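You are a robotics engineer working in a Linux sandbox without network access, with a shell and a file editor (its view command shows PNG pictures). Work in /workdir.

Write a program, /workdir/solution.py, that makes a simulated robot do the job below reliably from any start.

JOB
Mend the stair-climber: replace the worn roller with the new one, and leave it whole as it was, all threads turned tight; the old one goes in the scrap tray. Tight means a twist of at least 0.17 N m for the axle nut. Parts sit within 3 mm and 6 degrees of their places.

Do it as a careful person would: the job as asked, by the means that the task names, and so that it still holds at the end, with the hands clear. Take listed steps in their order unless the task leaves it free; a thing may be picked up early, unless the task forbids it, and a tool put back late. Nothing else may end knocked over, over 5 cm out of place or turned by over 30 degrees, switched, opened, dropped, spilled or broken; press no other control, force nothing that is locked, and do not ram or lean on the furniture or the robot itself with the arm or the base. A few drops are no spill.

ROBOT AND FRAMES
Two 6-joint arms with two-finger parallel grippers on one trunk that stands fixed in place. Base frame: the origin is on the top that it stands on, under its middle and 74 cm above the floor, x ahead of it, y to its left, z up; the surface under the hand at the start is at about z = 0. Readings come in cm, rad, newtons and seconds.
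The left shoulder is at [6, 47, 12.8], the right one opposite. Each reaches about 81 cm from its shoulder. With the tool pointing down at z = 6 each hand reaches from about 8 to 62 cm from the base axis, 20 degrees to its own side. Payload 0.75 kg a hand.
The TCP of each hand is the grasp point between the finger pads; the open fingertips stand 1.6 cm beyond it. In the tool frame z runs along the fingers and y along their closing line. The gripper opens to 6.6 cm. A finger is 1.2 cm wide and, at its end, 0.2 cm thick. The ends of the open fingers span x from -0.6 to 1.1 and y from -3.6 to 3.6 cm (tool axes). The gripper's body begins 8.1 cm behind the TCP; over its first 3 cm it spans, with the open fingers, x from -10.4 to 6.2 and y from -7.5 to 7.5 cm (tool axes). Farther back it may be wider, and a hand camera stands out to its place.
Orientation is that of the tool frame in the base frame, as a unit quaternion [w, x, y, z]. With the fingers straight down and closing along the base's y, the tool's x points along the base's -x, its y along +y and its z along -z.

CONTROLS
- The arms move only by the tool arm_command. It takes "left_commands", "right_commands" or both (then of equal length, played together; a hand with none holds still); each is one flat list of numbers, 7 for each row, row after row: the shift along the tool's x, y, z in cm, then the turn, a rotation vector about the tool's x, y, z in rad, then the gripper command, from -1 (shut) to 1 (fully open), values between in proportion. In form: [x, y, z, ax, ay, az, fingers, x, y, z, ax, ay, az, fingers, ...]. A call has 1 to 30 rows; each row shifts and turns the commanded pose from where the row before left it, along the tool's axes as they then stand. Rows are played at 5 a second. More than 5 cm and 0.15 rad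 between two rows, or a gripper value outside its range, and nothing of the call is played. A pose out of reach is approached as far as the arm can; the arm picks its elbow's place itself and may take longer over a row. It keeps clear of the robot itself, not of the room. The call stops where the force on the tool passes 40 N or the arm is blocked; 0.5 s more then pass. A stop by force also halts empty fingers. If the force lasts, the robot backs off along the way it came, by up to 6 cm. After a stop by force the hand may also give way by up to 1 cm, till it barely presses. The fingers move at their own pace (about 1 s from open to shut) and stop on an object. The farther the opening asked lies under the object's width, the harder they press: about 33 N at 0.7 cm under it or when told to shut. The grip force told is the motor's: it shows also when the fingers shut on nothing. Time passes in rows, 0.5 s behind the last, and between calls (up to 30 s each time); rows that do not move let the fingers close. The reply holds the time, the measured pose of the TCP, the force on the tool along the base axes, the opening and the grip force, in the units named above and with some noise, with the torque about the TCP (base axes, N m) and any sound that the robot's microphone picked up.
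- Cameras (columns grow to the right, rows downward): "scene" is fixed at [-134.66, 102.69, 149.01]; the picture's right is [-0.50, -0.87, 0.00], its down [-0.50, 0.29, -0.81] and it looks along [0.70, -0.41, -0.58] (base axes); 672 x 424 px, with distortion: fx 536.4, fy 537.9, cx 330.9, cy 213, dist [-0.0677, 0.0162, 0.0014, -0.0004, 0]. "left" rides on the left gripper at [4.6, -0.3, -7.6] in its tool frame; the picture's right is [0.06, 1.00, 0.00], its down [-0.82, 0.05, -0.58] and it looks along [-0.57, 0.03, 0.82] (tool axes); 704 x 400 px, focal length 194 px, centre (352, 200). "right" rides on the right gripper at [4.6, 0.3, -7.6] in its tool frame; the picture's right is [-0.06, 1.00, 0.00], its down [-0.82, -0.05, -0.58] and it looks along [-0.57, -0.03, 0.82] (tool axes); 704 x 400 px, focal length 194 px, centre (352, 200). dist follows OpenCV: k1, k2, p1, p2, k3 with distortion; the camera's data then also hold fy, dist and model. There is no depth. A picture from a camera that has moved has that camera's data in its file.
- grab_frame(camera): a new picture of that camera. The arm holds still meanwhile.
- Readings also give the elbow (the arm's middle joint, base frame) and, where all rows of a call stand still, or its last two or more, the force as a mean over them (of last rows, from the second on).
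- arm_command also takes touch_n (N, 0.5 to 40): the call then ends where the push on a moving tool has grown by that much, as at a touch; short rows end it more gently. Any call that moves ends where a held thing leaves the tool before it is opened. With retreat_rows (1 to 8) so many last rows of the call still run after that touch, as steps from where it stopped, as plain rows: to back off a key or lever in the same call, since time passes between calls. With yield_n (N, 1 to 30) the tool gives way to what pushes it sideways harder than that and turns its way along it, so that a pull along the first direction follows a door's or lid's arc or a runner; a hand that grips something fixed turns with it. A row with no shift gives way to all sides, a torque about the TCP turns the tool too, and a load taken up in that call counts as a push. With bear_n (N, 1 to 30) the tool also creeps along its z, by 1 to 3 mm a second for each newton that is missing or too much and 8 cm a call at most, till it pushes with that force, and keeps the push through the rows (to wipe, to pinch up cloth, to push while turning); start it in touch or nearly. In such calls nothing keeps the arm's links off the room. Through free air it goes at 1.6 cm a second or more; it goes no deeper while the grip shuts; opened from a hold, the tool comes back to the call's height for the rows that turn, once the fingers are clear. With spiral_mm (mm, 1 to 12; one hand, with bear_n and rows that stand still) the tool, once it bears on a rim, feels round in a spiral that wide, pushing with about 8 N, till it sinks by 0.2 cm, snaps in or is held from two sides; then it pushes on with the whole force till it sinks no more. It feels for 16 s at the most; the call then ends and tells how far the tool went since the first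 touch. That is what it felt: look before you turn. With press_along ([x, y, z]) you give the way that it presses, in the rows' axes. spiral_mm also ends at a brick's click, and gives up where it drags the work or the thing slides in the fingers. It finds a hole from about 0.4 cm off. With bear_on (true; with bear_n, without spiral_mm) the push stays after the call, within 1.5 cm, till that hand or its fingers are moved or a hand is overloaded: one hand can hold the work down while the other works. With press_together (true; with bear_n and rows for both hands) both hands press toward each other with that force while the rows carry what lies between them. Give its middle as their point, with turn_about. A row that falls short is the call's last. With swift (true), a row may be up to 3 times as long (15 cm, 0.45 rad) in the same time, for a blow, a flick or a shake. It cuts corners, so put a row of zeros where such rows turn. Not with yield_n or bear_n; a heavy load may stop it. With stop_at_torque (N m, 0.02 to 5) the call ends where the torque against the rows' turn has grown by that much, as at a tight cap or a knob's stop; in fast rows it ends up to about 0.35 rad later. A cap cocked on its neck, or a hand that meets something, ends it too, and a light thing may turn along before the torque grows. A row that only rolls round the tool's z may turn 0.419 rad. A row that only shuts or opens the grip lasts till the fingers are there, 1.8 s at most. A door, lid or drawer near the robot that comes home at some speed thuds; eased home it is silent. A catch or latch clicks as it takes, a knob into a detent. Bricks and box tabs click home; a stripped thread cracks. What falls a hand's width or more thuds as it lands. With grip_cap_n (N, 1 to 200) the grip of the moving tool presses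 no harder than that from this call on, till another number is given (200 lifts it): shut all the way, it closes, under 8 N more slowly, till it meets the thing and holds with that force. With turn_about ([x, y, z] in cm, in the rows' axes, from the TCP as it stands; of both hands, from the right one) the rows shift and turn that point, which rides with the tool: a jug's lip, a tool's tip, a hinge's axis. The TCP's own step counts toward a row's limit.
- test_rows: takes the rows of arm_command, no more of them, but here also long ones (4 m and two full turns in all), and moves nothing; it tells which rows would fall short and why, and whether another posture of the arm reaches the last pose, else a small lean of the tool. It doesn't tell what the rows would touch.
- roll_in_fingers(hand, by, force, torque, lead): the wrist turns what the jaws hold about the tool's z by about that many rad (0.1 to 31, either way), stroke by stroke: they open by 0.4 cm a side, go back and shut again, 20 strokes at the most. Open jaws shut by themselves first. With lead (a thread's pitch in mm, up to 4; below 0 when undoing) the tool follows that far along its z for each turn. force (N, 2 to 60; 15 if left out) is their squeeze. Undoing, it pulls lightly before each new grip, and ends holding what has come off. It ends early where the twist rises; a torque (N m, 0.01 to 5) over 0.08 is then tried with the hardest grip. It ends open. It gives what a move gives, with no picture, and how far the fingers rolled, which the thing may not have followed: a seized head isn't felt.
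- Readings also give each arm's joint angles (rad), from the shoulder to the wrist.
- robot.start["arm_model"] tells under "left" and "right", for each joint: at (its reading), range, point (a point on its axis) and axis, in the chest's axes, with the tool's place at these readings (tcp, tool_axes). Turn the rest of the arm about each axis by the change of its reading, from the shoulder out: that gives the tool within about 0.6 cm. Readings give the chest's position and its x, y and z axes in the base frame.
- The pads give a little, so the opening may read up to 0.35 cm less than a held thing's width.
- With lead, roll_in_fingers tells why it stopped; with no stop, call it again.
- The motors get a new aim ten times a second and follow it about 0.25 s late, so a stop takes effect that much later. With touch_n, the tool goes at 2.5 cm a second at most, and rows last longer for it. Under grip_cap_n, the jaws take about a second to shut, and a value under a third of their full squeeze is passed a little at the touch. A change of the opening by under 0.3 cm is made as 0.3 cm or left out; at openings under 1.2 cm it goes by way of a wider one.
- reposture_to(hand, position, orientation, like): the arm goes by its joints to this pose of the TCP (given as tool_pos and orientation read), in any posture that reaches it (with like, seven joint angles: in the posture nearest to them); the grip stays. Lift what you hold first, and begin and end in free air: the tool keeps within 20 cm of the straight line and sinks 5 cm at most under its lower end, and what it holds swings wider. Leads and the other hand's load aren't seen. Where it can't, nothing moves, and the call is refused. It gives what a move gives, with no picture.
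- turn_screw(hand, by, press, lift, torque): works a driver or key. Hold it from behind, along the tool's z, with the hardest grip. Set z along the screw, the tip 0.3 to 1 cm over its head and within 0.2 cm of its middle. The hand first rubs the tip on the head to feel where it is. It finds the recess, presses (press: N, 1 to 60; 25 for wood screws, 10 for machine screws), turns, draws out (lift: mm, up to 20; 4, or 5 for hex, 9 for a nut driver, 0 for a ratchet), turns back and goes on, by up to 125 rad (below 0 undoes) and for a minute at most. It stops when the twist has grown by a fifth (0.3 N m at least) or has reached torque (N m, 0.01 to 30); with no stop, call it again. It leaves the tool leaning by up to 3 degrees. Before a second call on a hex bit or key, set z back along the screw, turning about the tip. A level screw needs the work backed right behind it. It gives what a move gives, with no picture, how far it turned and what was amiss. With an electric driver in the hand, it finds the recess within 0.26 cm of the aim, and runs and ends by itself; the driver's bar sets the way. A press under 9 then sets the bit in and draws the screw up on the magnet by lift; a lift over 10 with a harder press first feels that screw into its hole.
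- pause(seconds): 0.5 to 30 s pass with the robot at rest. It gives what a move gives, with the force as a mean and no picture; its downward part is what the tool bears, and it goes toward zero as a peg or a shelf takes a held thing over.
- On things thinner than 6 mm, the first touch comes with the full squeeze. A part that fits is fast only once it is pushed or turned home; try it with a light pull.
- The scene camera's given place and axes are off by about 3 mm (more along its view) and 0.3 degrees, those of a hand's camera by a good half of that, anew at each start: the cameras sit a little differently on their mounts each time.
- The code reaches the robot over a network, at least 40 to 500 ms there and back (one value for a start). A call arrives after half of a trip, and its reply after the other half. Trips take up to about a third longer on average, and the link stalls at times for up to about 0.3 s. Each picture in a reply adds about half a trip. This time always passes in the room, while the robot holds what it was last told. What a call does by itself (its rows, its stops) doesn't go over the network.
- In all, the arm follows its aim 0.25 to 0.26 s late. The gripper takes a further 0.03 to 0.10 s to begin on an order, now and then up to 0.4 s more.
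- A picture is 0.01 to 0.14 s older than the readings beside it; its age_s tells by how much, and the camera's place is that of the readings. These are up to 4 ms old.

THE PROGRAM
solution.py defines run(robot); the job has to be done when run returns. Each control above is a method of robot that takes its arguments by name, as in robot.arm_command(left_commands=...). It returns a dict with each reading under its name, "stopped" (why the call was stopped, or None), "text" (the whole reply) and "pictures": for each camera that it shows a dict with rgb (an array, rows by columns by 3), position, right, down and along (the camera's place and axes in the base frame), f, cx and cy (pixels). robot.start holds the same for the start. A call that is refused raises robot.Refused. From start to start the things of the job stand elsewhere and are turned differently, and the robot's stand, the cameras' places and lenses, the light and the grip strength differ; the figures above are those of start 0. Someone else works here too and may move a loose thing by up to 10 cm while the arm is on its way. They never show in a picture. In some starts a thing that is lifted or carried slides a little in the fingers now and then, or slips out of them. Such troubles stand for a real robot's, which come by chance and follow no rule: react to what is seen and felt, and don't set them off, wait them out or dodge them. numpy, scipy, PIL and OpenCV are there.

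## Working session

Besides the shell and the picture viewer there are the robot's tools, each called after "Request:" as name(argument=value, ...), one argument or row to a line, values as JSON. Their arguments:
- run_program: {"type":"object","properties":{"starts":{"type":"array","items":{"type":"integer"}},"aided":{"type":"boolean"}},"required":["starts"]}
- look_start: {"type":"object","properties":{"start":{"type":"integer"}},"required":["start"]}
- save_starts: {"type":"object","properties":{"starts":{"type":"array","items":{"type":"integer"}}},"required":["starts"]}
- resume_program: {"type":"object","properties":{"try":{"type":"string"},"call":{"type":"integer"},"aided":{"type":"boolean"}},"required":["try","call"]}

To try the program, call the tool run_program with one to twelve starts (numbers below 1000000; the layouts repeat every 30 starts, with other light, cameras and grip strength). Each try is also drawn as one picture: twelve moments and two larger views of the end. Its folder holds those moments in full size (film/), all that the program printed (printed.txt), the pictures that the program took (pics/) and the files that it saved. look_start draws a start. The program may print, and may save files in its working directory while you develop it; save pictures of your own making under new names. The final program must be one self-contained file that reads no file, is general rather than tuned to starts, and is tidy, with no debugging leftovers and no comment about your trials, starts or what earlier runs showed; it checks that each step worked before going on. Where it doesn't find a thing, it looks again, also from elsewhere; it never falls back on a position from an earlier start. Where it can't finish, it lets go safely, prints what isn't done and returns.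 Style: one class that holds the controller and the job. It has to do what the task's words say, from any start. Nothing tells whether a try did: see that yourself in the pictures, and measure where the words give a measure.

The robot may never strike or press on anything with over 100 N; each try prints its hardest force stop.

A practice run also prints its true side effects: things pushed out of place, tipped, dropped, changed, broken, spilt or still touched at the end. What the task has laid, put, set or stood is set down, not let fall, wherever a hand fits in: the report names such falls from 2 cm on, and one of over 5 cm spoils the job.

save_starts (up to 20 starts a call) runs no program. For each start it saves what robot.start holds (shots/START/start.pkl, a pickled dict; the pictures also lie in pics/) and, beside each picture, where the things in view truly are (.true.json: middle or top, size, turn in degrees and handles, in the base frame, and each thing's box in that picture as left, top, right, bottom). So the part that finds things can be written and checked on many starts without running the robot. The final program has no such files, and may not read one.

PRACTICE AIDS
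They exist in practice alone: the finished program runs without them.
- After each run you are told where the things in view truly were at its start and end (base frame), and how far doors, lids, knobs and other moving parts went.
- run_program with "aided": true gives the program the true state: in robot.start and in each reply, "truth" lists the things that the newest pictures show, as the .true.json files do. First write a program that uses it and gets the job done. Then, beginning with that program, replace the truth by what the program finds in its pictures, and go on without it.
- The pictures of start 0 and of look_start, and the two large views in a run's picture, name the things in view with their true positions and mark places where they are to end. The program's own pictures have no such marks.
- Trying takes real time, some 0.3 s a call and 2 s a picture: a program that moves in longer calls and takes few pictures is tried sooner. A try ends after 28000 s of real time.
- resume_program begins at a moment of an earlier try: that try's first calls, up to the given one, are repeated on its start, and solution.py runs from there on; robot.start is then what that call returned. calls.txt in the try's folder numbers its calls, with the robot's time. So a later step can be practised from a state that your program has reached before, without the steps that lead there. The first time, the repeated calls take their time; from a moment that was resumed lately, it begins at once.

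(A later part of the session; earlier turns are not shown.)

```bash
cd /workdir; sed -n 1,500p dev/main.py
```

```text
"""Mend the stair-climber: swap its worn roller for the new one and build it up again.

The right hand does the work. Its camera matches a model of the climber to the edges in each picture; that
tells where the hand truly is, and from many such sightings the arm's own errors are learnt. Lengths are in
cm, angles in rad and poses are 4 x 4 matrices. A part's own frame lies in the middle of its underside.
"""
import re
from functools import partial
from types import SimpleNamespace as Data

import cv2
import numpy as np
from scipy import ndimage
from scipy.spatial import cKDTree
from scipy.spatial.transform import Rotation

JOINTS = [0, 1, 3, 4, 5, 6]                                     # the readings' joints that move
SLACK = np.array([3.0, 15.0, 7.0, 4.0, 4.0, 4.5]) * 1e-3        # how far friction lets each trail its aim
STIFFNESS = np.array([50, 120, 200, 50, 40, 10])                # N m per rad
TIP = 1.6                                                       # from the TCP to the fingertips
OPEN = 6.6
SAFE = 15.0                                                     # height of the TCP that clears the climber
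THREAD = 34.5                                                   # a nut's way from tight to free
TWIST = 0.29                                                    # N m for the nuts, well above the 0.17 asked

# seat: height of the underside on the climber; hold: height of the fingertips over the underside;
# pin: top of what the part slides on; edge: where that pin first fills the part's bore.
PARTS = {
    "cap": Data(seat=9.3, radius=1.4, height=1.8, hold=0.4, pin=10.15, edge=10.15, colour="red"),
    "collar": Data(seat=8.2, radius=1.52, height=1.0, hold=0.25, pin=10.15, edge=10.15, colour="pale"),
    "nut": Data(seat=7.2, radius=1.18, height=1.6, hold=0.6, pin=7.8, edge=7.8, colour="yellow"),
    "plate": Data(seat=6.7, radius=1.66, height=1.5, hold=0.75, pin=10.15, edge=10.15, colour="blue"),
    "spacer": Data(seat=5.7, radius=1.05, height=1.0, hold=0.25, pin=7.8, edge=6.7, colour="brass"),
    "roller": Data(seat=3.7, radius=2.78, height=2.0, hold=0.5, pin=7.8, edge=6.7, colour="orange"),
    "worn": Data(seat=3.7, radius=2.78, height=2.0, hold=0.5, pin=7.8, edge=6.7, colour="grey"),
}
TAKE_OFF = ["cap", "collar", "nut0", "nut1", "nut2", "plate", "spacer", "worn"]
PUT_ON = ["roller", "spacer", "plate", "nut0", "nut1", "nut2", "collar", "cap"]
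AXLES = [5.2 * np.array([np.cos(a), np.sin(a)]) for a in np.radians([0, 120, 240])]
TRAY = Data(length=8.5, width=6.0, height=3.0, floor=0.4)       # half its length and width
CELL = 0.5
TABLE = np.stack(np.meshgrid(np.arange(-8, 52, CELL), np.arange(-56, 42, CELL), [0.0], indexing="ij"), -1)[:, :, 0]
LOOKOUTS = [((20, -9, 26), 1.0), ((19, -22, 26), 0.0), ((15, -18, 26), 3.0), ((15, -2, 22), -0.2),
            ((27, -30, 29), 0.3), ((26, -8, 24), 1.8), ((12, -12, 24), 1.4)]
WAYPOINTS = [(18, -17, SAFE), (16, -4, SAFE), (13, -27, SAFE)]
MAST = [(5, 4), (3.3, 10), (1.7, 14), (1.7, 19), (1.7, 24), (1.7, 29), (1.7, 40)]       # radius at each height


def frame(position=(0, 0, 0), turn=(0, 0, 0)):
    pose = np.eye(4)
    pose[:3, :3] = Rotation.from_rotvec(turn).as_matrix()
    pose[:3, 3] = position
    return pose


def frame_of(position, axes):
    return frame(position, Rotation.from_matrix(np.transpose(axes)).as_rotvec())


def turn_of(pose):
    return Rotation.from_matrix(pose[:3, :3]).as_rotvec()


def yaw_of(pose):
    return np.arctan2(pose[1, 0], pose[0, 0])


def wrap(angle):
    return (angle + np.pi) % (2 * np.pi) - np.pi


def inv(pose):
    return np.linalg.inv(pose)


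def apply(pose, points):
    return np.asarray(points) @ pose[:3, :3].T + pose[:3, 3]


def gap(goal, pose):
    return np.r_[goal[:3, 3] - pose[:3, 3], turn_of(goal @ inv(pose))]


def apart(a, b):
    """Distance seen from above."""
    return np.linalg.norm(np.asarray(a)[..., :2] - np.asarray(b)[..., :2], axis=-1)


def raised(pose, rise):
    return frame((0, 0, rise)) @ pose


def downward(position, yaw):
    """Tool pose with the fingers down and the camera looking along yaw."""
    return frame(position, (0, 0, yaw)) @ np.diag([-1.0, 1.0, -1.0, 1.0])


def ramp(x, low, high):
    return np.clip((x - low) / (high - low), 0, 1)


def disc(radius):
    steps = np.arange(-int(radius), int(radius) + 1)
    return np.hypot(steps, steps[:, None]) <= radius


def lathe(profile, centre=(0, 0), sides=40):
    a = np.arange(sides) * 2 * np.pi / sides
    return np.vstack([np.c_[centre[0] + r * np.cos(a), centre[1] + r * np.sin(a), np.full(sides, z)]
                      for r, z in profile])


def box(x, y, z):
    return np.array([[a, b, c] for a in x for b in y for c in z], float)


def placed(pose, shapes):
    return [(apply(pose, cloud), colour, solid) for cloud, colour, solid in shapes]


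def kind_of(name):
    return name.rstrip("012")


def likeness(colour, rgb):
    """How far each pixel is of that colour, from 0 to 1; None for "any"."""
    r, g, b = rgb[..., 0], rgb[..., 1], rgb[..., 2]
    top = np.maximum(np.maximum(r, g), b) + 8
    warm, gold = (r - g) / top, (g - b) / top
    rules = {
        "red": lambda: ramp(warm, 0.25, 0.45) * ramp(gold, 0.16, 0.06),
        "ruddy": lambda: ramp(warm, 0.22, 0.38) * ramp(gold, 0.34, 0.24),
        "orange": lambda: ramp(warm, 0.16, 0.28) * ramp(gold, 0.06, 0.16),
        "yellow": lambda: np.maximum(ramp(gold, 0.3, 0.44) * ramp(warm, 0.32, 0.22),
                                     0.7 * ramp(np.minimum(r, g), 244, 252)),
        "brass": lambda: ramp(warm + gold, 0.45, 0.65) * ramp(warm, 0.42, 0.32),
        "pale": lambda: ramp(abs(warm + gold), 0.28, 0.1) * ramp(top, 50, 90),
        "grey": lambda: ramp(abs(warm + gold), 0.33, 0.22) * ramp(top, 252, 235),
        "blue": lambda: ramp(warm + gold, 0.1, -0.15),
        "dark": lambda: ramp(top, 150, 70),
        "wood": lambda: (ramp(gold, 0.08, 0.14) * ramp(gold, 0.38, 0.32) * ramp(warm, 0.26, 0.2) * ramp(top, 70, 90)),
    }
    return rules[colour]() if colour in rules else None


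class Mender:
    """The arm's controller, its sight and the job. A step that goes wrong raises RuntimeError."""

    def __init__(self, robot):
        self.robot, self.reading, self.rested = robot, robot.start, True
        self.site = self.worn = self.tray = self.bare = self.plate_place = self.held = None
        self.walls = self.mast = np.vstack([lathe([(r, z)], (-0.15 * z, 0), 16) for r, z in MAST])
        self.cap_is_fast = True
        self.star = np.eye(4)               # the star has some play on its stand, which is at self.site
        self.mounted = set(TAKE_OFF)
        self.loose = {}                     # poses of the parts on the table
        self.use_arm("left")

    # ---------------------------------------------------------------- kinematics

    def use_arm(self, hand):
        start = self.robot.start
        model = start["arm_model"][hand]
        chest = frame_of(start["chest position"], start["chest axes"])
        axes = np.array(model["axis"])[JOINTS] @ chest[:3, :3].T
        self.hand, self.opening = hand, OPEN
        self.chain = Data(at=np.array(model["at"])[JOINTS], limits=np.array(model["range"])[JOINTS],
                          points=apply(chest, np.array(model["point"])[JOINTS]),
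                          axes=axes / np.linalg.norm(axes, axis=1, keepdims=True),
                          tool=chest @ frame_of(model["tcp"], model["tool_axes"]))
        self.errors, self.fix, self.sightings = np.zeros(8), np.eye(4), []
        self.way, self.bias = np.zeros(6), np.zeros(6)
        self.q = self.read_joints(start)
        self.command = self.q.copy()
        picture = start["pictures"][hand]
        camera = frame_of(picture["position"], [picture[k] for k in ("right", "down", "along")])
        self.given_mount = self.mount = inv(self.forward(self.q)[0]) @ camera

    def forward(self, q):
        """The tool's pose as the robot reckons it, and its Jacobian."""
        chain = self.chain
        turns = Rotation.from_rotvec(chain.axes * (q - chain.at)[:, None]).as_matrix()
        pose, points, axes = np.eye(4), [], []
        for turn, point, axis in zip(turns, chain.points, chain.axes):
            points.append(apply(pose, point))
            axes.append(pose[:3, :3] @ axis)
            step = np.eye(4)
            step[:3, :3], step[:3, 3] = turn, point - turn @ point
            pose = pose @ step
        pose = pose @ chain.tool
        return pose, np.vstack([np.cross(axes, pose[:3, 3] - points).T, np.transpose(axes)])

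    def modelled(self, q, errors):
        """The same with six joint offsets and the sag of shoulder and elbow."""
        jacobian = self.forward(q)[1]
        q = q + errors[:6]
        q[1:3] -= errors[6:] * jacobian[2, 1:3] / 35
        return self.forward(q)

    def tool_pose(self, q=None):
        return self.fix @ self.modelled(self.q if q is None else q, self.errors)[0]

    def solve(self, goal, q):
        """Joint angles for this pose near q, or None. All but the wrist's roll are within their ranges."""
        goal, (low, high) = inv(self.fix) @ goal, self.chain.limits.T
        for _ in range(25):
            pose, jacobian = self.modelled(q, self.errors)
            step = np.linalg.lstsq(jacobian, gap(goal, pose), rcond=None)[0]
            q = q + step * min(1, 0.4 / max(abs(step).max(), 1e-9))
            if abs(step).max() < 5e-5:
                return q if ((q > low + 0.05) & (q < high - 0.05))[:5].all() else None
        return None

    def bearing(self, point):
        """The direction from the shoulder: the yaw at which the wrist is not rolled."""
        x, y, _ = point - self.chain.points[0]
        return np.arctan2(y, x)

    def posture(self, goal):
        """Joint angles for this pose with the elbow up, or None."""
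        bearing = self.bearing(goal[:3, 3])
        q = self.solve(goal, np.array([bearing, 0, 1.5, 0, 1.5, bearing - yaw_of(goal) + np.pi]))
        return None if q is None or abs(wrap(q[5])) > 3.03 else np.r_[q[:5], wrap(q[5])]

    def reaches(self, goal):
        q = self.posture(goal)
        return q is not None and q[2] > 0.35 and abs(q[5]) < 2.9

    def read_joints(self, reading):
        """The joint angles, made finer by the tool's pose in the same reading."""
        q = np.array(reading[self.hand + "_joint angles"])[JOINTS]
        pose, jacobian = self.forward(q)
        told = frame(reading[self.hand + "_tool_pos"],
                     Rotation.from_quat(np.roll(reading[self.hand + "_orientation"], -1)).as_rotvec())
        weight = 1 / np.array([0.012] * 3 + [8e-4] * 3)
        rows = np.vstack([np.eye(6) / 8e-4, jacobian * weight[:, None]])
        return q + np.linalg.lstsq(rows, np.r_[np.zeros(6), gap(told, pose) * weight], rcond=None)[0]

    # -------------------------------------------------------------------- motion

    def width(self):
        return self.reading[self.hand + "_width"]

    def row(self, shift=(0, 0, 0), turn=(0, 0, 0)):
        return [float(v) for v in (*shift, *turn, 2 * self.opening / OPEN - 1)]

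    def send(self, rows, **options):
        """Plays rows. A stop is a trouble unless an option asked for it."""
        self.rested = not any(rows[-1][:6])
        for k in range(0, len(rows), 30):
            self.reading = self.robot.arm_command(**{self.hand + "_commands": sum(rows[k:k + 30], [])}, **options)
            self.q = self.read_joints(self.reading)
            text = self.reading["text"]
            for sound in re.findall("snap|click|pop", "".join(re.findall("heard:.*", text))):
                self.cap_is_fast = sound != "pop"
            if self.reading["stopped"] or "out of reach" in text:
                self.command, self.way = self.q + self.bias, np.zeros(6)
                if options and self.reading["stopped"]:
                    return
                raise RuntimeError((self.reading["stopped"] or "the arm fell short").split(" (the")[0])

    def play(self, commands=(), rest=1):
        """Leads the arm's aim through these joint angles."""
        rows, last = [], self.forward(self.command)[0]
        for command in commands:
            pose = self.forward(command)[0]
            step = inv(last) @ pose
            turn = turn_of(step)
            count = int(max(np.linalg.norm(step[:3, 3]) / 4.8, np.linalg.norm(turn) / 0.145)) + 1
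            rows += [self.row(apply(frame(turn=-turn * k / count), step[:3, 3] / count), turn / count)
                     for k in range(count)]
            last, self.command = pose, command
        self.send(rows + [self.row()] * rest)

    def jaws(self, opening):
        self.opening = min(opening, OPEN)
        self.play(rest=2)

    def roll(self, angle, **options):
        """Turns the wrist alone to this angle."""
        turn = angle - self.command[5]
        count = int(abs(turn) / 0.41) + 1
        self.command = np.r_[self.command[:5], angle]
        self.send([self.row(turn=(0, 0, turn / count))] * count, **options)

    def route(self, q, goals, pace):
        """Joint angles from q along straight ways through these poses, with the wrist rolling as its range allows."""
        path = [q]
        for goal in goals:
            start, roll, end = self.tool_pose(path[-1]), path[-1][5], self.posture(goal)
            if end is None:
                raise RuntimeError("a pose is out of reach")
            shift, turn = np.split(gap(goal, start), 2)
            count = int(max(np.linalg.norm(shift) / pace, np.linalg.norm(turn) / 0.135, abs(end[5] - roll) / 0.135)) + 1
            for share in np.r_[np.arange(1, count), count - 0.2, count] / count:
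                pose = frame(turn=turn * share) @ start
                pose[:3, 3] = start[:3, 3] + shift * share
                q = self.solve(pose, q)
                if q is None:
                    raise RuntimeError("a way is out of reach")
                path.append(np.r_[q[:5], roll + share * (end[5] - roll)])
            q = path[-1]
        return path[1:]

    def move(self, *goals, pace=3.0, rest=1, free=True):
        """Goes through these poses, with each joint's aim ahead of it by its friction."""
        commands, lead, turning, moved = [], self.command - self.q, self.q.copy(), np.zeros(6, bool)
        for q in self.route(self.q, goals, pace):
            going = abs(q - turning) > 0.003
            self.way[going] = np.sign(q - turning)[going]
            turning[going], moved = q[going], moved | going
            lead = np.where(going, self.bias + self.way * SLACK, lead)
            commands.append(q + lead)
        self.play(commands, rest)
        if np.linalg.norm(gap(goals[-1], self.tool_pose()) * [1, 1, 1, 15, 15, 15]) > 3:
            self.relax()
            raise RuntimeError("the hand has not followed")
        if free:
            self.bias[moved] += 0.5 * (self.command - self.q - self.way * SLACK - self.bias)[moved]

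    def above(self, pose, height):
        """The same pose at this height, drawn in toward the shoulder as far as reach demands."""
        bearing = self.bearing(pose[:3, 3])
        poses = [frame((-draw * np.cos(bearing), -draw * np.sin(bearing), height - pose[2, 3])) @ pose
                 for draw in range(8)]
        return next((high for high in poses if (q := self.posture(high)) is not None and q[2] > 0.3), poses[0])

    def rise(self, height=SAFE, pace=3.0):
        here = self.tool_pose()
        if here[2, 3] < height - 0.6:
            self.move(self.above(here, height), pace=pace, rest=0, free=False)

    def squeeze(self, goals):
        """How much room is wanting, summed along the way through these poses."""
        load = apply(self.held.pose, self.points(self.shapes(self.held.name))) if self.held else np.zeros((0, 3))
        try:
            path = self.route(self.q, goals, 3.0)
        except RuntimeError:
            return np.inf
        return sum(max(3 - self.room(self.tool_pose(q), self.width(), self.walls, load), 0) ** 2 for q in path)

    def travel(self, goal):
        """Goes up, across above the climber and down; by way of an open place where the straight way is tight."""
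        self.rise()
        self.fix = np.eye(4)
        way = [self.above(goal, SAFE) if goal[2, 3] < SAFE - 0.5 else goal]
        if self.squeeze(way) > 1 and self.posture(way[0]) is not None:
            rolls = self.q[5], self.posture(way[0])[5]
            detours = [[downward(point, self.bearing(point) - roll) for roll in rolls] + way for point in WAYPOINTS]
            way = min([way] + detours, key=lambda goals: self.squeeze(goals) + 0.4 * len(goals))
        self.move(*way, *([] if way[-1] is goal else [goal]), rest=2)

    def glide(self, goal):
        """Comes down on a pose in short steps, each of which makes up for the miss of the last."""
        if self.tool_pose()[2, 3] > goal[2, 3] + 1.4:
            self.move(raised(goal, 0.9), pace=0.6, rest=0)
        for _ in range(8):
            left = self.tool_pose()[2, 3] - goal[2, 3]
            if left < 0.1:
                return
            q = self.solve(raised(goal, max(left - 0.5, 0.35 * left)), self.q)
            if q is None or self.command[1] - self.q[1] - self.bias[1] > 2.2 * SLACK[1]:
                break
            self.play([self.command + 0.6 * (q - self.q), self.command + q - self.q], rest=0)
        if left > 0.25:
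            raise RuntimeError("the hand does not get down")

    def offset(self, goal):
        """The fingertips' way to the goal, outward, sideways and up, and what each joint does to it."""
        pose, tip = self.tool_pose(), np.array([0, 0, TIP])
        jacobian = self.forward(self.q)[1]
        jacobian = jacobian[:3] + np.cross(jacobian[3:].T, pose[:3, :3] @ tip).T
        side = jacobian[:, 0] / np.linalg.norm(jacobian[:, 0])
        axes = np.array([np.cross(side, (0, 0, 1)), side, (0, 0, 1)])
        return axes @ (apply(goal, tip) - apply(pose, tip)), axes @ jacobian

    def settle(self, goal, within):
        """Nudges the fingertips over the goal with the wrist, which leaves their height alone."""
        for gain in np.linspace(1, 0.4, 7):
            miss, jacobian = self.offset(goal)
            if np.hypot(*miss[:2]) < within / np.sqrt(gain):
                return
            step = np.zeros(6)
            for axis, joint in ((0, 4), (1, 3)):
                if abs(miss[axis]) > 0.6 * within:
                    step[joint] = 0.8 * miss[axis] / jacobian[axis, joint]
            way = np.where(step, np.sign(step), self.way)
            step += 0.5 * gain * (way - self.way) * SLACK
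            self.way = way
            self.play([self.command + gain * step])

    def heave(self, rise):
        """Raises or lowers the hand by the shoulder alone, which is straight; tells how far it went."""
        command, before = self.command.copy(), self.tool_pose()[2, 3]
        self.way[1] = -np.sign(rise)
        command[1] = self.q[1] + self.bias[1] + self.way[1] * SLACK[1] + rise / self.forward(self.q)[1][2, 1]
        self.play([(self.command + command) / 2, command], rest=2)
        return self.tool_pose()[2, 3] - before

    def lift(self, rise):
        """Raises the hand a little, pulling with a few newtons at most."""
        goal = self.tool_pose()[2, 3] + rise
        self.heave(rise)
        for _ in range(4):
            left = goal - self.tool_pose()[2, 3]
            if left < 0.1:
                return
            self.play([self.command + np.eye(6)[1] * left / self.forward(self.q)[1][2, 1]], rest=2)

    def touch_down(self, most):
        """Lowers the hand till what it holds rests on something; tells whether it did."""
        floor = self.tool_pose()[2, 3] - most
        while self.tool_pose()[2, 3] > floor:
            if self.heave(-0.35) > -0.12 and self.heave(-0.5) > -0.15:
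                return True
        return False

    def relax(self):
        """Takes all push out of the arm, so that it stays put when the fingers let go."""
        self.way = np.zeros(6)
        self.play([self.q + self.bias], rest=0)

    def push(self, force):
        """What to add to the aim for a downward force."""
        return -force * self.forward(self.q)[1][2] / 100 / STIFFNESS

    # --------------------------------------------------------------------- sight

    def snap(self):
        if not self.rested:
            self.play()
        picture = self.robot.grab_frame(camera=self.hand)["pictures"][self.hand]
        view = Data(image=picture["rgb"].astype(np.float32), f=picture["f"], q=self.q, width=self.width(),
                    centre=np.array([picture["cx"], picture["cy"]]) - 0.5, camera=self.tool_pose() @ self.mount)
        self.mask_fingers(view)
        return view

    @staticmethod
    def project(view, points):
        return points[..., :2] / np.maximum(points[..., 2:], 0.3) * view.f + view.centre

    def sample(self, view, picture, points):
        """The picture's values at these points of the room, and which of them are in sight."""
        points = apply(inv(view.camera), points)
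        u, v = np.moveaxis(np.round(np.clip(self.project(view, points), -9, 9999)).astype(int), -1, 0)
        rows, columns = view.mask.shape
        seen = (points[..., 2] > 1) & (u >= 0) & (u < columns) & (v >= 0) & (v < rows)
        u, v = u * seen, v * seen
        return picture[v, u], seen & (view.mask[v, u] == 0)

    def cover(self, view, mask, points, rim):
        pixels = np.round(np.clip(self.project(view, points), -3000, 3000) * 8).astype(np.int32)
        hull = cv2.convexHull(pixels)
        cv2.fillConvexPoly(mask, hull, 1, shift=3)
        cv2.polylines(mask, [hull], True, 1, rim, shift=3)

    def hide(self, view, shapes, pose):
        for cloud, _, solid in shapes:
            if solid:
                self.cover(view, view.mask, apply(inv(view.camera) @ pose, cloud), 5)

    def mask_fingers(self, view):
        view.mask = np.zeros(view.image.shape[:2], np.uint8)
        blade = [(0.75, 0.13, 1.89), (0.75, 0.23, 1.89), (-0.29, 0.13, 1.89), (-1.6, 0.1, -5.7),
                 (1.85, 1.65, -2.9), (1.5, 0.1, -5.7), (1.0, 3.0, -5.7)]
        root = [(1.75, 1.5, -2.4), (2.0, 4.5, -2.6), (1.0, 7.0, -4.0), (-1.0, 7.0, -6.0), (-1.6, 0.1, -6.0)]
        for side in (-1, 1):
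            for piece in (blade, root):
                points = (np.array(piece) + (0, view.width / 2, 0)) * (1, side, 1)
                self.cover(view, view.mask, apply(inv(self.mount), points), 4)

    def outline(self, view, points):
        """Evenly spaced points on a convex body's outline, and the outward directions there."""
        pixels = self.project(view, points)
        hull = cv2.convexHull(pixels.astype(np.float32), returnPoints=False)[:, 0]
        hull = np.r_[hull, hull[0]]
        sides = np.diff(pixels[hull], axis=0)
        lengths = np.maximum(np.hypot(*sides.T), 1e-6)
        ends = np.r_[0, np.cumsum(lengths)]
        count = int(np.clip(ends[-1] / 2.5, 8, 400))
        along = (np.arange(count) + 0.5) * ends[-1] / count
        k = np.searchsorted(ends, along) - 1
        share, a, b = (along - ends[k]) / lengths[k], points[hull[k]], points[hull[k + 1]]
        share = share * a[:, 2] / (share * a[:, 2] + (1 - share) * b[:, 2])
        return a + share[:, None] * (b - a), (sides / lengths[:, None])[k][:, ::-1] * (1, -1)

    def visible(self, view, shapes, pose):
        """The pieces of these shapes' outlines that nothing hides."""
        mask, eye, found = view.mask.copy(), inv(pose)[:3, 3], []
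        rows, columns = mask.shape
        depth = [(-round(cloud[:, 2].min(), 2), apart(cloud.mean(0), eye)) for cloud, _, _ in shapes]
        for k in sorted(range(len(shapes)), key=depth.__getitem__):
            cloud, colour, solid = shapes[k]
            points = apply(pose, cloud)
            if points[:, 2].min() < 1:
                continue
            if colour:
                samples, normals = self.outline(view, points)
                u, v = np.round(self.project(view, samples)).astype(int).T
                seen = (u > 2) & (u < columns - 3) & (v > 2) & (v < rows - 3)
```

```bash
cd /workdir; sed -n 500,960p dev/main.py
```

```text
                seen = (u > 2) & (u < columns - 3) & (v > 2) & (v < rows - 3)
                seen[seen] = mask[v[seen], u[seen]] == 0
                if seen.any():
                    found.append((colour, samples[seen], normals[seen], np.full(seen.sum(), k)))
            if solid:
                self.cover(view, mask, points, 3)
        return found

    @staticmethod
    def find_edges(view, pixels, normals, colour, reach):
        """How far out from each pixel the colour ends ("-colour": begins), and how clearly."""
        steps = np.arange(-reach - 2, reach + 2.01, 0.5)
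        strip = 0
        for side in (-0.8, 0, 0.8):
            grid = (pixels + side * normals[:, ::-1] * (1, -1))[:, None] + steps[None, :, None] * normals[:, None]
            strip = strip + cv2.remap(view.image, grid.astype(np.float32), None, cv2.INTER_LINEAR,
                                      borderMode=cv2.BORDER_REPLICATE) / 3
        slope, steps = np.linalg.norm(strip[:, 2:] - strip[:, :-2], axis=-1), steps[1:-1]
        response = np.minimum(slope / (0.25 * strip.mean(-1)[:, 1:-1] + 12), 1.5)
        alike = likeness(colour.lstrip("-"), strip)
        if alike is not None:
            alike = np.pad(-alike if colour[0] == "-" else alike, ((0, 0), (2, 2)), "edge")
            response *= np.clip(alike[:, :-6] - alike[:, 6:], 0, 1)
        response *= np.exp(-0.5 * (steps / (reach + 1)) ** 2)
        response[:, :3] = response[:, -3:] = 0
        each, peak = np.arange(len(pixels)), response.argmax(1)
        strength = response[each, peak]
        window = np.clip(peak[:, None] + np.arange(-2, 3), 0, len(steps) - 1)
        peak = window[each, slope[each[:, None], window].argmax(1)]
        window = np.clip(peak[:, None] + np.arange(-2, 3), 0, len(steps) - 1)
        mass = slope[each[:, None], window]
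        mass = np.maximum(mass - 0.4 * mass.max(1, keepdims=True), 0) + 1e-6
        return (mass * steps[window]).sum(1) / mass.sum(1), ramp(strength, 0.1, 0.5)

    def fit(self, view, shapes, prior, spread, reaches=(6, 4, 2, 2), riders=()):
        """Moves the shapes from the prior pose till their outlines lie on the picture's edges.

        spread is how far the prior may be off along and about its axes. Riders move along, but may also
        shift a little in the plane. The result's share is how much of the outline was found.
        """
        prior = inv(view.camera) @ prior
        pose, shift = prior, np.eye(4)
        stiffness = np.diag(1 / np.array([*spread, 0.04, 0.04, 0.012]) ** 2)
        for reach in reaches:
            found = self.visible(view, shapes + placed(shift, riders), pose)
            if not found:
                return Data(pose=view.camera @ pose, shift=shift, share=0.0, count=0)
            edges = [self.find_edges(view, self.project(view, s), n, colour, reach) for colour, s, n, _ in found]
            offsets, strength = (np.concatenate([e[k] for e in edges]) for k in (0, 1))
            samples, normals, owner = (np.concatenate([f[k] for f in found]) for k in (1, 2, 3))
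            hits = self.project(view, samples) + normals * offsets[:, None]
            own, rides = apply(inv(pose), samples), owner >= len(shapes)
            for k in range(6):
                points = apply(pose, own)
                miss = ((hits - self.project(view, points)) * normals).sum(1)
                slope = np.c_[normals, -(normals * points[:, :2]).sum(1) / points[:, 2]] * view.f / points[:, 2:]
                slope = slope @ pose[:3, :3]
                jacobian = np.c_[slope, np.cross(own, slope)]
                jacobian = np.c_[jacobian, jacobian[:, [0, 1, 5]] * rides[:, None]]
                weight = strength / (1 + (miss / max(0.7, reach * 0.6 ** k)) ** 2) ** 2
                drift = inv(prior) @ pose
                drift = np.r_[drift[:3, 3], turn_of(drift), shift[:2, 3], yaw_of(shift)]
                step = np.linalg.solve((jacobian.T * weight) @ jacobian + stiffness,
                                       (jacobian.T * weight) @ miss - stiffness @ drift)
                nudge = frame((*step[6:8], 0), (0, 0, step[8]))
                pose, shift, own[rides] = pose @ frame(step[:3], step[3:6]), nudge @ shift, apply(nudge, own[rides])
        good = (abs(miss) < 1.0) & (strength > 0.2)
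        return Data(pose=view.camera @ pose, shift=shift, share=good.mean(), count=int(good.sum()))

    def calibrate_mount(self, view):
        """Finds how the camera truly sits from the edges of the fingers."""
        lines = (((0.75, 0.23, 1.894), (1.531, 1.34, -1.5), 24), ((-0.288, 0.13, 1.894), (0.75, 0.13, 1.894), 7),
                 ((-1.302, 0.13, -4.0), (-0.288, 0.13, 1.894), 40))

        def drawn(x):
            mount = frame(x[:3]) @ self.given_mount @ frame(turn=x[3:])
            pixels, normals = [], []
            for side in (-1, 1):
                for a, b, count in lines:
                    points = (np.linspace(a, b, count + 4)[2:-2] + (0, view.width / 2, 0)) * (1, side, 1)
                    line = self.project(view, apply(inv(mount), points))
                    along = (line[-1] - line[0]) / np.linalg.norm(line[-1] - line[0])
                    pixels.append(line)
                    normals.append(np.tile(side * along[::-1] * (1, -1), (count, 1)))
            return mount, np.vstack(pixels), np.vstack(normals)

        x, stiffness = np.zeros(6), np.diag(1 / np.array([0.17] * 3 + [0.003] * 3) ** 2)
        for reach in (14, 14, 10, 6, 3, 3, 2):
            _, pixels, normals = drawn(x)
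            miss, strength = self.find_edges(view, pixels, normals, "dark", reach)
            weight = 2 * strength / (1 + (miss * 3 / reach) ** 2) ** 2
            jacobian = np.array([((drawn(x + d * 1e-3)[1] - pixels) * normals).sum(1) / 1e-3 for d in np.eye(6)]).T
            x = x + np.linalg.solve((jacobian.T * weight) @ jacobian + stiffness,
                                    (jacobian.T * weight) @ miss - stiffness @ x)
        self.mount = drawn(x)[0]
        view.camera = self.tool_pose() @ self.mount
        self.mask_fingers(view)
        return weight.mean() > 0.6

    # -------------------------------------------------------------------- shapes
    # A shape is a convex cloud of points, the colour of its outline (None: not looked for) and whether it
    # hides what is behind it.

    @staticmethod
    def shapes(name):
        kind = kind_of(name)
        if kind == "tray":
            corners = box((1 - TRAY.length, TRAY.length - 1), (1 - TRAY.width, TRAY.width - 1), (0,))
            return [(np.vstack([lathe([(0.7, 0), (1, TRAY.height - 0.2)], c, 12) for c in corners]), "ruddy", True)]
        if kind in ("roller", "worn"):
            tyre = lathe([(2.59, 0), (2.78, 0.47), (2.78, 1.53), (2.59, 2.0)])
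            bore = (lathe([(0.63, 2.0)]), "any", False)
            if kind == "worn":
                return [(tyre, "any", True), bore]
            return [(tyre, "orange", True), (lathe([(1.93, 1.9)]), "-orange", False), bore]
        if kind == "nut":
            return [(lathe([(1.18, 0.3), (1.18, 1.55), (1.13, 1.6)]), "yellow", True),
                    (lathe([(0.31, 1.6)], sides=20), "-yellow", False)]
        if kind == "cap":
            return [(lathe([(1.4, 0), (1.4, 1.43), (1.03, 1.7), (0.3, 1.8)]), "ruddy", True)]
        if kind in ("collar", "spacer"):
            part = PARTS[kind]
            return [(lathe([(part.radius, 0), (part.radius, 1.0)]), part.colour, True),
                    (lathe([(0.68, 1.0)]), "any", False)]
        arms = [np.vstack([lathe([(1.31, 0), (1.31, 0.5)], centre) for centre in (axle, (0, 0))]) for axle in AXLES]
        return [(lathe([(1.95, 0.02), (1.95, 0.5)]), None, True), (lathe([(1.66, 0.5), (1.66, 1.5)]), "any", True),
                (lathe([(0.68, 1.5)]), "any", False), *((arm, "blue", True) for arm in arms)]

    def seat(self, name):
        """A part's place in the frame of the climber's stand."""
        kind = kind_of(name)
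        if kind in ("cap", "collar"):
            return frame((0, 0, PARTS[kind].seat))
        centre = (0, 0) if kind == "plate" else AXLES[self.worn if kind == name else int(name[-1])]
        return self.star @ frame((*centre, PARTS[kind].seat))

    def climber(self):
        """The shapes of the stand, and of the star with what is on it now."""
        stand = [(box((-5.43, 5.43), (-5.43, 5.43), (0, 0.68)), "blue", True)]
        star = [(lathe([(1.2, 3.6), (1.2, 6.7)]), "any", True)]
        if "cap" not in self.mounted:
            foot = 9.21 if "collar" in self.mounted else 8.21 if "plate" in self.mounted else 6.71
            stand.append((lathe([(0.58, foot), (0.58, 10.0), (0.43, 10.15)]), "any", True))
        names = sorted(self.mounted)
        for k, axle in enumerate(AXLES):
            star.append((np.vstack([lathe([(1.3, 3.0), (1.3, 3.55)], c) for c in (axle, (0, 0))]), "any", True))
            if k != self.worn:
                names += [f"roller{k}", f"spacer{k}"]
            elif not self.mounted & {"worn", "roller"}:
                star += [(lathe([(0.93, 3.6), (0.93, 3.7)], axle), "-blue", True),
                         (lathe([(0.6, 3.71), (0.6, 6.6)], axle), "any", True)]
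            elif "spacer" not in self.mounted:
                star.append((lathe([(0.6, 5.71), (0.6, 6.6)], axle), "any", True))
            if f"nut{k}" not in self.mounted:
                foot = 7.21 if "plate" in self.mounted else 6.71
                star.append((lathe([(0.3, foot), (0.3, 7.72), (0.22, 7.8)], axle), "any", True))
        star = placed(self.star, star)
        for name in names:
            shapes = placed(self.seat(name), self.shapes(name))
            if kind_of(name) in ("plate", "collar", "spacer"):      # these have play of their own
                shapes = [(cloud, None, solid) for cloud, _, solid in shapes]
            (stand if name == "cap" else star).extend(shapes)
        return stand, star

    # ------------------------------------------------------------ finding things

    def sight(self, view, reaches=(6, 4, 2, 2), learn=False, guess=None):
        """Corrects the hand's pose by where the climber is seen; tells whether it was."""
        stand, star = self.climber()
        fit = self.fit(view, stand, self.site if guess is None else guess, [1, 1, 1, 0.1, 0.1, 0.1], reaches, star)
        if fit.share < 0.45 or fit.count < 70:
            return False
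        camera = inv(fit.pose) @ view.camera
        if learn and fit.count > 150:
            self.sightings.append((view.q, camera @ inv(self.mount)))
            self.learn_errors()
        view.camera, self.star = self.site @ camera, fit.shift @ self.star
        self.fix = view.camera @ inv(self.mount) @ inv(self.modelled(view.q, self.errors)[0])
        return True

    def learn_errors(self):
        """Fits the arm's errors and the climber's place to all sightings."""
        spread = np.r_[[0.05] * 6, 0.02, 0.02, 3, 3, 0.1]

        def misses(x):
            site = self.site @ frame((*x[8:10], 0), (0, 0, x[10]))
            gaps = [gap(site @ seen, self.modelled(q, x[:8])[0]) for q, seen in self.sightings]
            return np.r_[(np.array(gaps) / ([0.08] * 3 + [0.005] * 3)).ravel(), x / spread], site

        x = np.r_[self.errors, 0, 0, 0]
        for _ in range(2):
            miss = misses(x)[0]
            jacobian = np.array([(misses(x + d * 1e-4)[0] - miss) / 1e-4 for d in np.eye(11)]).T
            x -= np.linalg.lstsq(jacobian, miss, rcond=None)[0]
        self.errors, self.site = x[:8], misses(x)[1]

    def find_climber(self, view):
        """Tries each red spot as the cap, with the nuts and rollers at every turn around it."""
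        alike = {c: cv2.blur(likeness(c, view.image), (3, 3)) for c in ("red", "yellow", "orange", "blue")}
        red = ((alike["red"] > 0.5) & (view.mask == 0)).astype(np.uint8)
        _, _, sizes, centres = cv2.connectedComponentsWithStats(red)
        corners = box((-4.6, 4.6), (-4.6, 4.6), (0.68,))
        nuts = [lathe([(0.7, 8.8)], axle, 6) for axle in AXLES]
        tyres = [lathe([(2.4, 5.6)], axle, 12) for axle in AXLES]

        def share(colour, points):
            values, seen = self.sample(view, alike[colour], points)
            return (values * seen).mean()

        guesses, eye = [], view.camera[:3, 3]
        for size, centre in zip(sizes[1:, 4], centres[1:]):
            ray = view.camera[:3, :3] @ (*(centre - view.centre) / view.f, 1)
            depth = (10.4 - eye[2]) / min(ray[2], -0.05)
            if not 0.3 < size / (np.pi * (1.4 * view.f / depth) ** 2) < 3:
                continue
            for yaw in np.radians(np.arange(-180, 180, 6)):
                site = frame((eye + depth * ray) * (1, 1, 0), (0, 0, yaw))
                orange = [share("orange", apply(site, tyre)) for tyre in tyres]
                score = (sum(share("yellow", apply(site, nut)) for nut in nuts) + sum(orange) - 2 * min(orange)
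                         + share("blue", apply(site, corners)))
                guesses.append((score, site, int(np.argmin(orange))))
        best = None
        for score, site, self.worn in sorted(guesses, key=lambda guess: -guess[0])[:8]:
            fit = self.fit(view, sum(self.climber(), []), site, [1, 1, 1, 0.1, 0.1, 0.1], (8, 5, 3, 2))
            if score > 1.5 and fit.share > 0.55 and (best is None or fit.count > best[0].count):
                best = fit, site, self.worn
        if best is None:
            return False
        fit, self.site, self.worn = best
        self.sightings = []
        return self.sight(view, (3, 2), learn=True, guess=fit.pose)

    def votes(self, views, colour, height):
        """For each cell of the table, how many views see it, and how many of them in this colour."""
        sightings = hits = 0
        for view in views:
            alike, seen = self.sample(view, cv2.blur(likeness(colour, view.image), (3, 3)), TABLE + (0, 0, height))
            seen &= apart(TABLE, view.camera[:3, 3]) < 1.6 * view.camera[2, 3]
            sightings, hits = sightings + seen, hits + (seen & (alike > 0.5))
        return sightings, hits

    def map_table(self, views):
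        sightings, hits = self.votes(views, "wood", 0)
        self.bare = ndimage.binary_opening(hits > 0.25 * sightings, disc(3))

    def raise_walls(self):
        """Takes what is not bare table to rise as steeply as the leaflet, which faces the robot."""
        small = (apart(TABLE, self.site[:3, 3]) < 9.5) | (apart(TABLE, (0, 0)) < 7) | self.on_tray(TABLE, 1.5)
        blocked = ~ndimage.binary_closing(np.pad(self.bare | small, 3), disc(3))[3:-3, 3:-3]
        behind = np.cumsum(blocked & (TABLE[..., 0] > self.site[0, 3] + 8), axis=0)
        depth = np.maximum(ndimage.distance_transform_edt(blocked), ndimage.maximum_filter1d(behind, 11)) * CELL
        cells = np.dstack([TABLE[..., :2], 2.7 * depth])
        self.walls = np.vstack([cells[::2, ::2][((depth > 0) & (depth < 11))[::2, ::2]], self.mast])

    def on_tray(self, points, margin):
        points = abs(apply(inv(self.tray), points))
        return (points[..., 0] < TRAY.length + margin) & (points[..., 1] < TRAY.width + margin)

    def find_tray(self, views):
        sightings, hits = self.votes(views, "red", 1.5)
        patches, count = ndimage.label(ndimage.binary_opening(hits > 0.4 * sightings, disc(2)))
        for k in range(1, count + 1):
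            cells = TABLE[patches == k]
            centre, sides, turn = cv2.minAreaRect(cells[:, :2].astype(np.float32))
            if max(sides) < 12 or min(sides) < 8:
                continue
            guess = frame((*centre, 0), (0, 0, np.radians(turn + 90 * (sides[1] > sides[0]))))
            fits = [self.fit_tray(view, guess) for view in views]
            fit = max(fits, key=lambda fit: fit.count * (fit.share > 0.5))
            if fit.share > 0.5 and fit.count > 40:
                self.tray = fit.pose
                return True
        return False

    def fit_tray(self, view, guess):
        return self.fit(view, self.shapes("tray"), guess, [2, 2, 0.15, 0.005, 0.005, 0.2], (16, 10, 6, 3, 2))

    def fit_loose(self, view, name, guess):
        """Fits a part that lies about there; the share is 0 where it does not lie at that height."""
        fit = self.fit(view, self.shapes(name), guess, [1, 1, 0.12, 0.01, 0.01, 0.15], (12, 8, 4, 2, 2))
        fit.share *= fit.count >= 12 and abs(fit.pose[2, 3] - guess[2, 3]) < 0.5
        fit.pose = frame(fit.pose[:3, 3], (0, 0, yaw_of(fit.pose)))
        return fit

    def search(self, view, name):
        """Looks for a part all over the table and the tray; gives the poses of what fits, the clearest first."""
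        part = PARTS[kind_of(name)]
        self.hide(view, sum(self.climber(), []), self.site)
        cells = np.dstack([cv2.resize(TABLE[..., k], None, fx=2, fy=2) for k in range(3)])
        cells[..., 2] = TRAY.floor * self.on_tray(cells, 0)
        alike, seen = self.sample(view, likeness(part.colour, view.image), cells + (0, 0, 0.8 * part.height))
        steps = np.arange(-20, 21) * CELL / 2
        radii = np.hypot(steps, steps[:, None])
        inner = (radii > 0.7 * part.radius) & (radii < 0.95 * part.radius)
        outer = (radii > 1.2 * part.radius + 0.3) & (radii < 1.2 * part.radius + 1)
        score = cv2.filter2D((alike * seen).astype(np.float32), -1, inner / inner.sum() - outer / outer.sum())
        peaks = (score == ndimage.maximum_filter(score, 9)) & (score > 0.35)
        open_ground = self.bare | self.on_tray(TABLE, 1) | (apart(TABLE, self.site[:3, 3]) < 9)
        others = [pose[:3, 3] for other, pose in self.loose.items() if other != name]
        yaw, found = yaw_of(self.loose.get(name, np.eye(4))), []
        for point, clearness in zip(cells[peaks], score[peaks]):
            around = abs(apart(TABLE, point) - part.radius - 1.5) < CELL
            if open_ground[around].mean() < 0.75 or any(apart(point, other) < 1.5 for other in others):
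                continue
            turns = (0, 0.35, -0.35, 0.7, -0.7, 1.05) if name == "plate" else (0,)
            fit = max((self.fit_loose(view, name, frame(point, (0, 0, yaw + turn))) for turn in turns),
                      key=lambda fit: fit.share)
            if fit.share > 0.65:
                found.append((clearness * fit.share, fit.pose))
        return [pose for _, pose in sorted(found, key=lambda hit: -hit[0])]

    def locate(self, name):
        """Looks for a loose part from above where it last was, and then from all around."""
        last = self.loose.get(name)
        near = [] if last is None else [(last[:3, 3] + (0, 0, 18), turn) for turn in (0, 2.2, -2.2)]
        poses = [downward(point, self.bearing(point) + turn) for point, turn in near]
        poses += [downward(*lookout) for lookout in LOOKOUTS]
        self.jaws(OPEN)
        for pose in poses:
            if self.reaches(pose) and self.room(pose, OPEN, self.walls) > 2:
                self.travel(pose)
                found = self.search(self.snap(), name)
                if found:
                    self.loose[name] = found[0]
                    return
        raise RuntimeError(f"the {name} is not to be seen")

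    def on_pin(self, name):
        """Looks whether a part sits on its pin; tells how high over its seat, or None."""
        part = PARTS[kind_of(name)]
        self.mounted.discard(name)
        self.jaws(OPEN)
        self.travel(raised(self.grasp(name, self.site @ self.seat(name), self.seat_yaw(name)), 5))
        view = self.snap()
        self.sight(view)
        seat = self.site @ self.seat(name)
        fit = max((self.fit(view, self.shapes(name), raised(seat, height), [0.08, 0.08, 0.3, 0.08, 0.08, 0.05])
                   for height in np.arange(0, part.pin - part.seat + 0.3, 0.4)), key=lambda fit: fit.share)
        miss = (inv(seat) @ fit.pose)[:3, 3]
        if fit.share < 0.55 or np.hypot(*miss[:2]) > 0.4:
            return None
        self.mounted.add(name)
        return max(miss[2], 0)

    def look(self, learn=False):
        """Looks at the held part and at the climber beyond it."""
        view = self.snap()
        if self.held:
            self.look_in_hand(view)
        if not self.sight(view, learn=learn) and not self.sight(view, (12, 8, 4, 2, 2)):
            raise RuntimeError("the climber does not look as it should")
        return view

    def look_in_hand(self, view):
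        shapes, tool = self.shapes(self.held.name), view.camera @ inv(self.mount)
        prior = tool @ self.held.pose
        fit = self.fit(view, shapes, prior, [0.3, 0.3, 0.1, 0.02, 0.02, 0.05])
        if fit.share < 0.75 or np.linalg.norm(gap(fit.pose, prior)[:3]) > 0.2:
            again = self.fit(view, shapes, prior, [0.5, 0.3, 0.4, 0.1, 0.1, 0.1], (14, 10, 6, 4, 2, 2))
            between = abs((inv(tool) @ again.pose)[1, 2:]) < (0.06, 0.15)
            fit = again if again.share > fit.share + 0.08 and between.all() else fit
        if fit.share < 0.4 or not self.gripping():
            raise RuntimeError(f"the {self.held.name} is not in the fingers as it was")
        self.held.pose = inv(tool) @ fit.pose
        self.hide(view, shapes, fit.pose)

    def gripping(self):
        return abs(self.width() + 0.1 - 2 * PARTS[kind_of(self.held.name)].radius) < 0.35

    def is_seated(self, view, name):
        seat = self.site @ self.seat(name)
        fit = self.fit(view, self.shapes(name), seat, [0.2, 0.2, 0.3, 0.03, 0.03, 0.03])
        miss = inv(seat) @ fit.pose
        return fit.share > 0.45 and np.linalg.norm(miss[:3, 3]) < 0.42 and miss[2, 2] > np.cos(0.1)

    # ---------------------------------------------------------------------- room

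    @staticmethod
    def room(pose, opening, obstacles, load=np.zeros((0, 3))):
        """The least distance of the hand and its load from obstacles, each given by a point on its top."""
        fingers = [(x, side * (opening / 2 + y), z) for side in (-1, 1) for x, y, z in
                   ((0.2, 0.2, 1.7), (0.2, 0.6, 0.3), (1.2, 0.9, -1), (-1, 0.9, -1), (1.8, 1.4, -2.8),
                    (-1.6, 1.4, -2.8), (2.2, 2, -4.5), (-2.2, 2, -4.5), (2.3, 2.2, -6.5), (-2.3, 2.2, -6.5))]
        body = [box((-2, 0, 2), np.linspace(-7.5, 7.5, 9), (-8.1,)), box((4, 6.2), (-1, 1), (-7.3,)),
                box(np.linspace(-10.4, -4, 5), (-2.8, -1, 1, 2.8), (-8.5,))]
        near = obstacles[apart(obstacles, pose[:3, 3]) < 18]
        between = apply(pose, np.vstack([fingers, *body, load]))[:, None] - near
        between[..., 2] = np.maximum(between[..., 2], 0)
        return np.sqrt((between ** 2).sum(-1).min(initial=100))

    @staticmethod
    def points(shapes):
        return np.vstack([cloud[::3] for cloud, _, _ in shapes])

    def obstacles(self, but=None):
        x, y = TRAY.length, TRAY.width
        rim = np.vstack([box(np.linspace(-x, x, 18), (-y, y), (TRAY.height,)),
                         box((-x, x), np.linspace(-y, y, 13), (TRAY.height,))])
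        shapes = placed(self.site, sum(self.climber(), []))
        for name, pose in self.loose.items():
            shapes += placed(pose, self.shapes(name)) if name != but else []
        return np.vstack([self.walls + (0, 0, 3), apply(self.tray, rim), self.points(shapes)])

    def choose_yaw(self, point, opening, obstacles, wish=None):
        """The yaw nearest the wish with room for the hand at this point, and that room."""
        wish = self.bearing(point) if wish is None else wish
        choices = []
        for turn in np.radians(np.arange(-180, 180, 15)):
            if abs(wrap(wish + turn - self.bearing(point))) < 2.7:
                room = self.room(downward(point, wish + turn), opening, obstacles)
                choices.append((min(room, 2.5) - 0.1 * abs(turn), wish + turn, room))
        return max(choices)[1:]

    def choose_place(self, name):
        """A bare place for setting a part down, with leeway all around, and the hand's yaw there."""
        def size(other):
            return 6.5 if other == "plate" else PARTS[kind_of(other)].radius

        part = PARTS[kind_of(name)]
        taken = [(pose[:3, 3], size(other)) for other, pose in self.loose.items() if other != name]
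        if name != "plate" and "plate" in self.mounted and self.plate_place is not None:
            taken.append((self.plate_place, size("plate")))
        free = ndimage.distance_transform_edt(self.bare & ~self.on_tray(TABLE, 0)) * CELL
        reach, away = apart(TABLE, self.chain.points[0]), apart(TABLE, self.site[:3, 3])
        margin = np.min([free - size(name) - 1.5, away - size(name) - 10.5, reach - 19, 52 - reach,
                         TABLE[..., 0] - size(name) + 1,
                         *(apart(TABLE, point) - radius - size(name) - 2.3 for point, radius in taken)], axis=0)
        walls = self.walls[apart(self.walls, self.chain.points[0]) > 17]
        leeway = np.minimum(cKDTree(walls[:, :2]).query(TABLE[..., :2])[0], 57 - reach)
        cost = 0.5 * away - 3 * np.minimum(margin, 1.5) - 1.5 * np.minimum(leeway, 15)
        obstacles = self.obstacles(but=name)
        for point in TABLE[margin > 0][np.argsort(cost[margin > 0])][:900:3]:
            grip = point + (0, 0, part.hold + TIP)
            yaw, room = self.choose_yaw(grip, 2 * part.radius + 1.5, obstacles)
            if room > 1.8 and self.reaches(downward(grip, yaw)):
                return point, yaw
        raise RuntimeError(f"there is no room for the {name}")

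    def stroke_range(self, point):
        """The longest range of the wrist in which the hand can turn at this point."""
        angles = np.arange(-2.85, 2.9, 0.15)
        clear = [self.room(downward(point, self.bearing(point) - a), 3.4, self.walls) > 1.8 for a in angles]
        runs, count = ndimage.label(clear)
        if not count:
            raise RuntimeError("there is no room to turn the nut")
        best = angles[runs == 1 + np.argmax(np.bincount(runs)[1:])]
        return best[0], best[-1]

    # -------------------------------------------------------------------- survey

    def survey(self, _):
        """Finds the climber, learns the arm's errors around it and maps the table."""
        if self.hand == "left":
            self.move(downward((24, 47, 26), 0))
            self.use_arm("right")
        for lookout in LOOKOUTS:
            self.travel(downward(*lookout))
            view = self.snap()
            if self.calibrate_mount(view) and self.find_climber(view):
                self.travel(downward(self.site[:3, 3] + (0, 0, 19), 1.3))
                views = [view, self.snap()]
```

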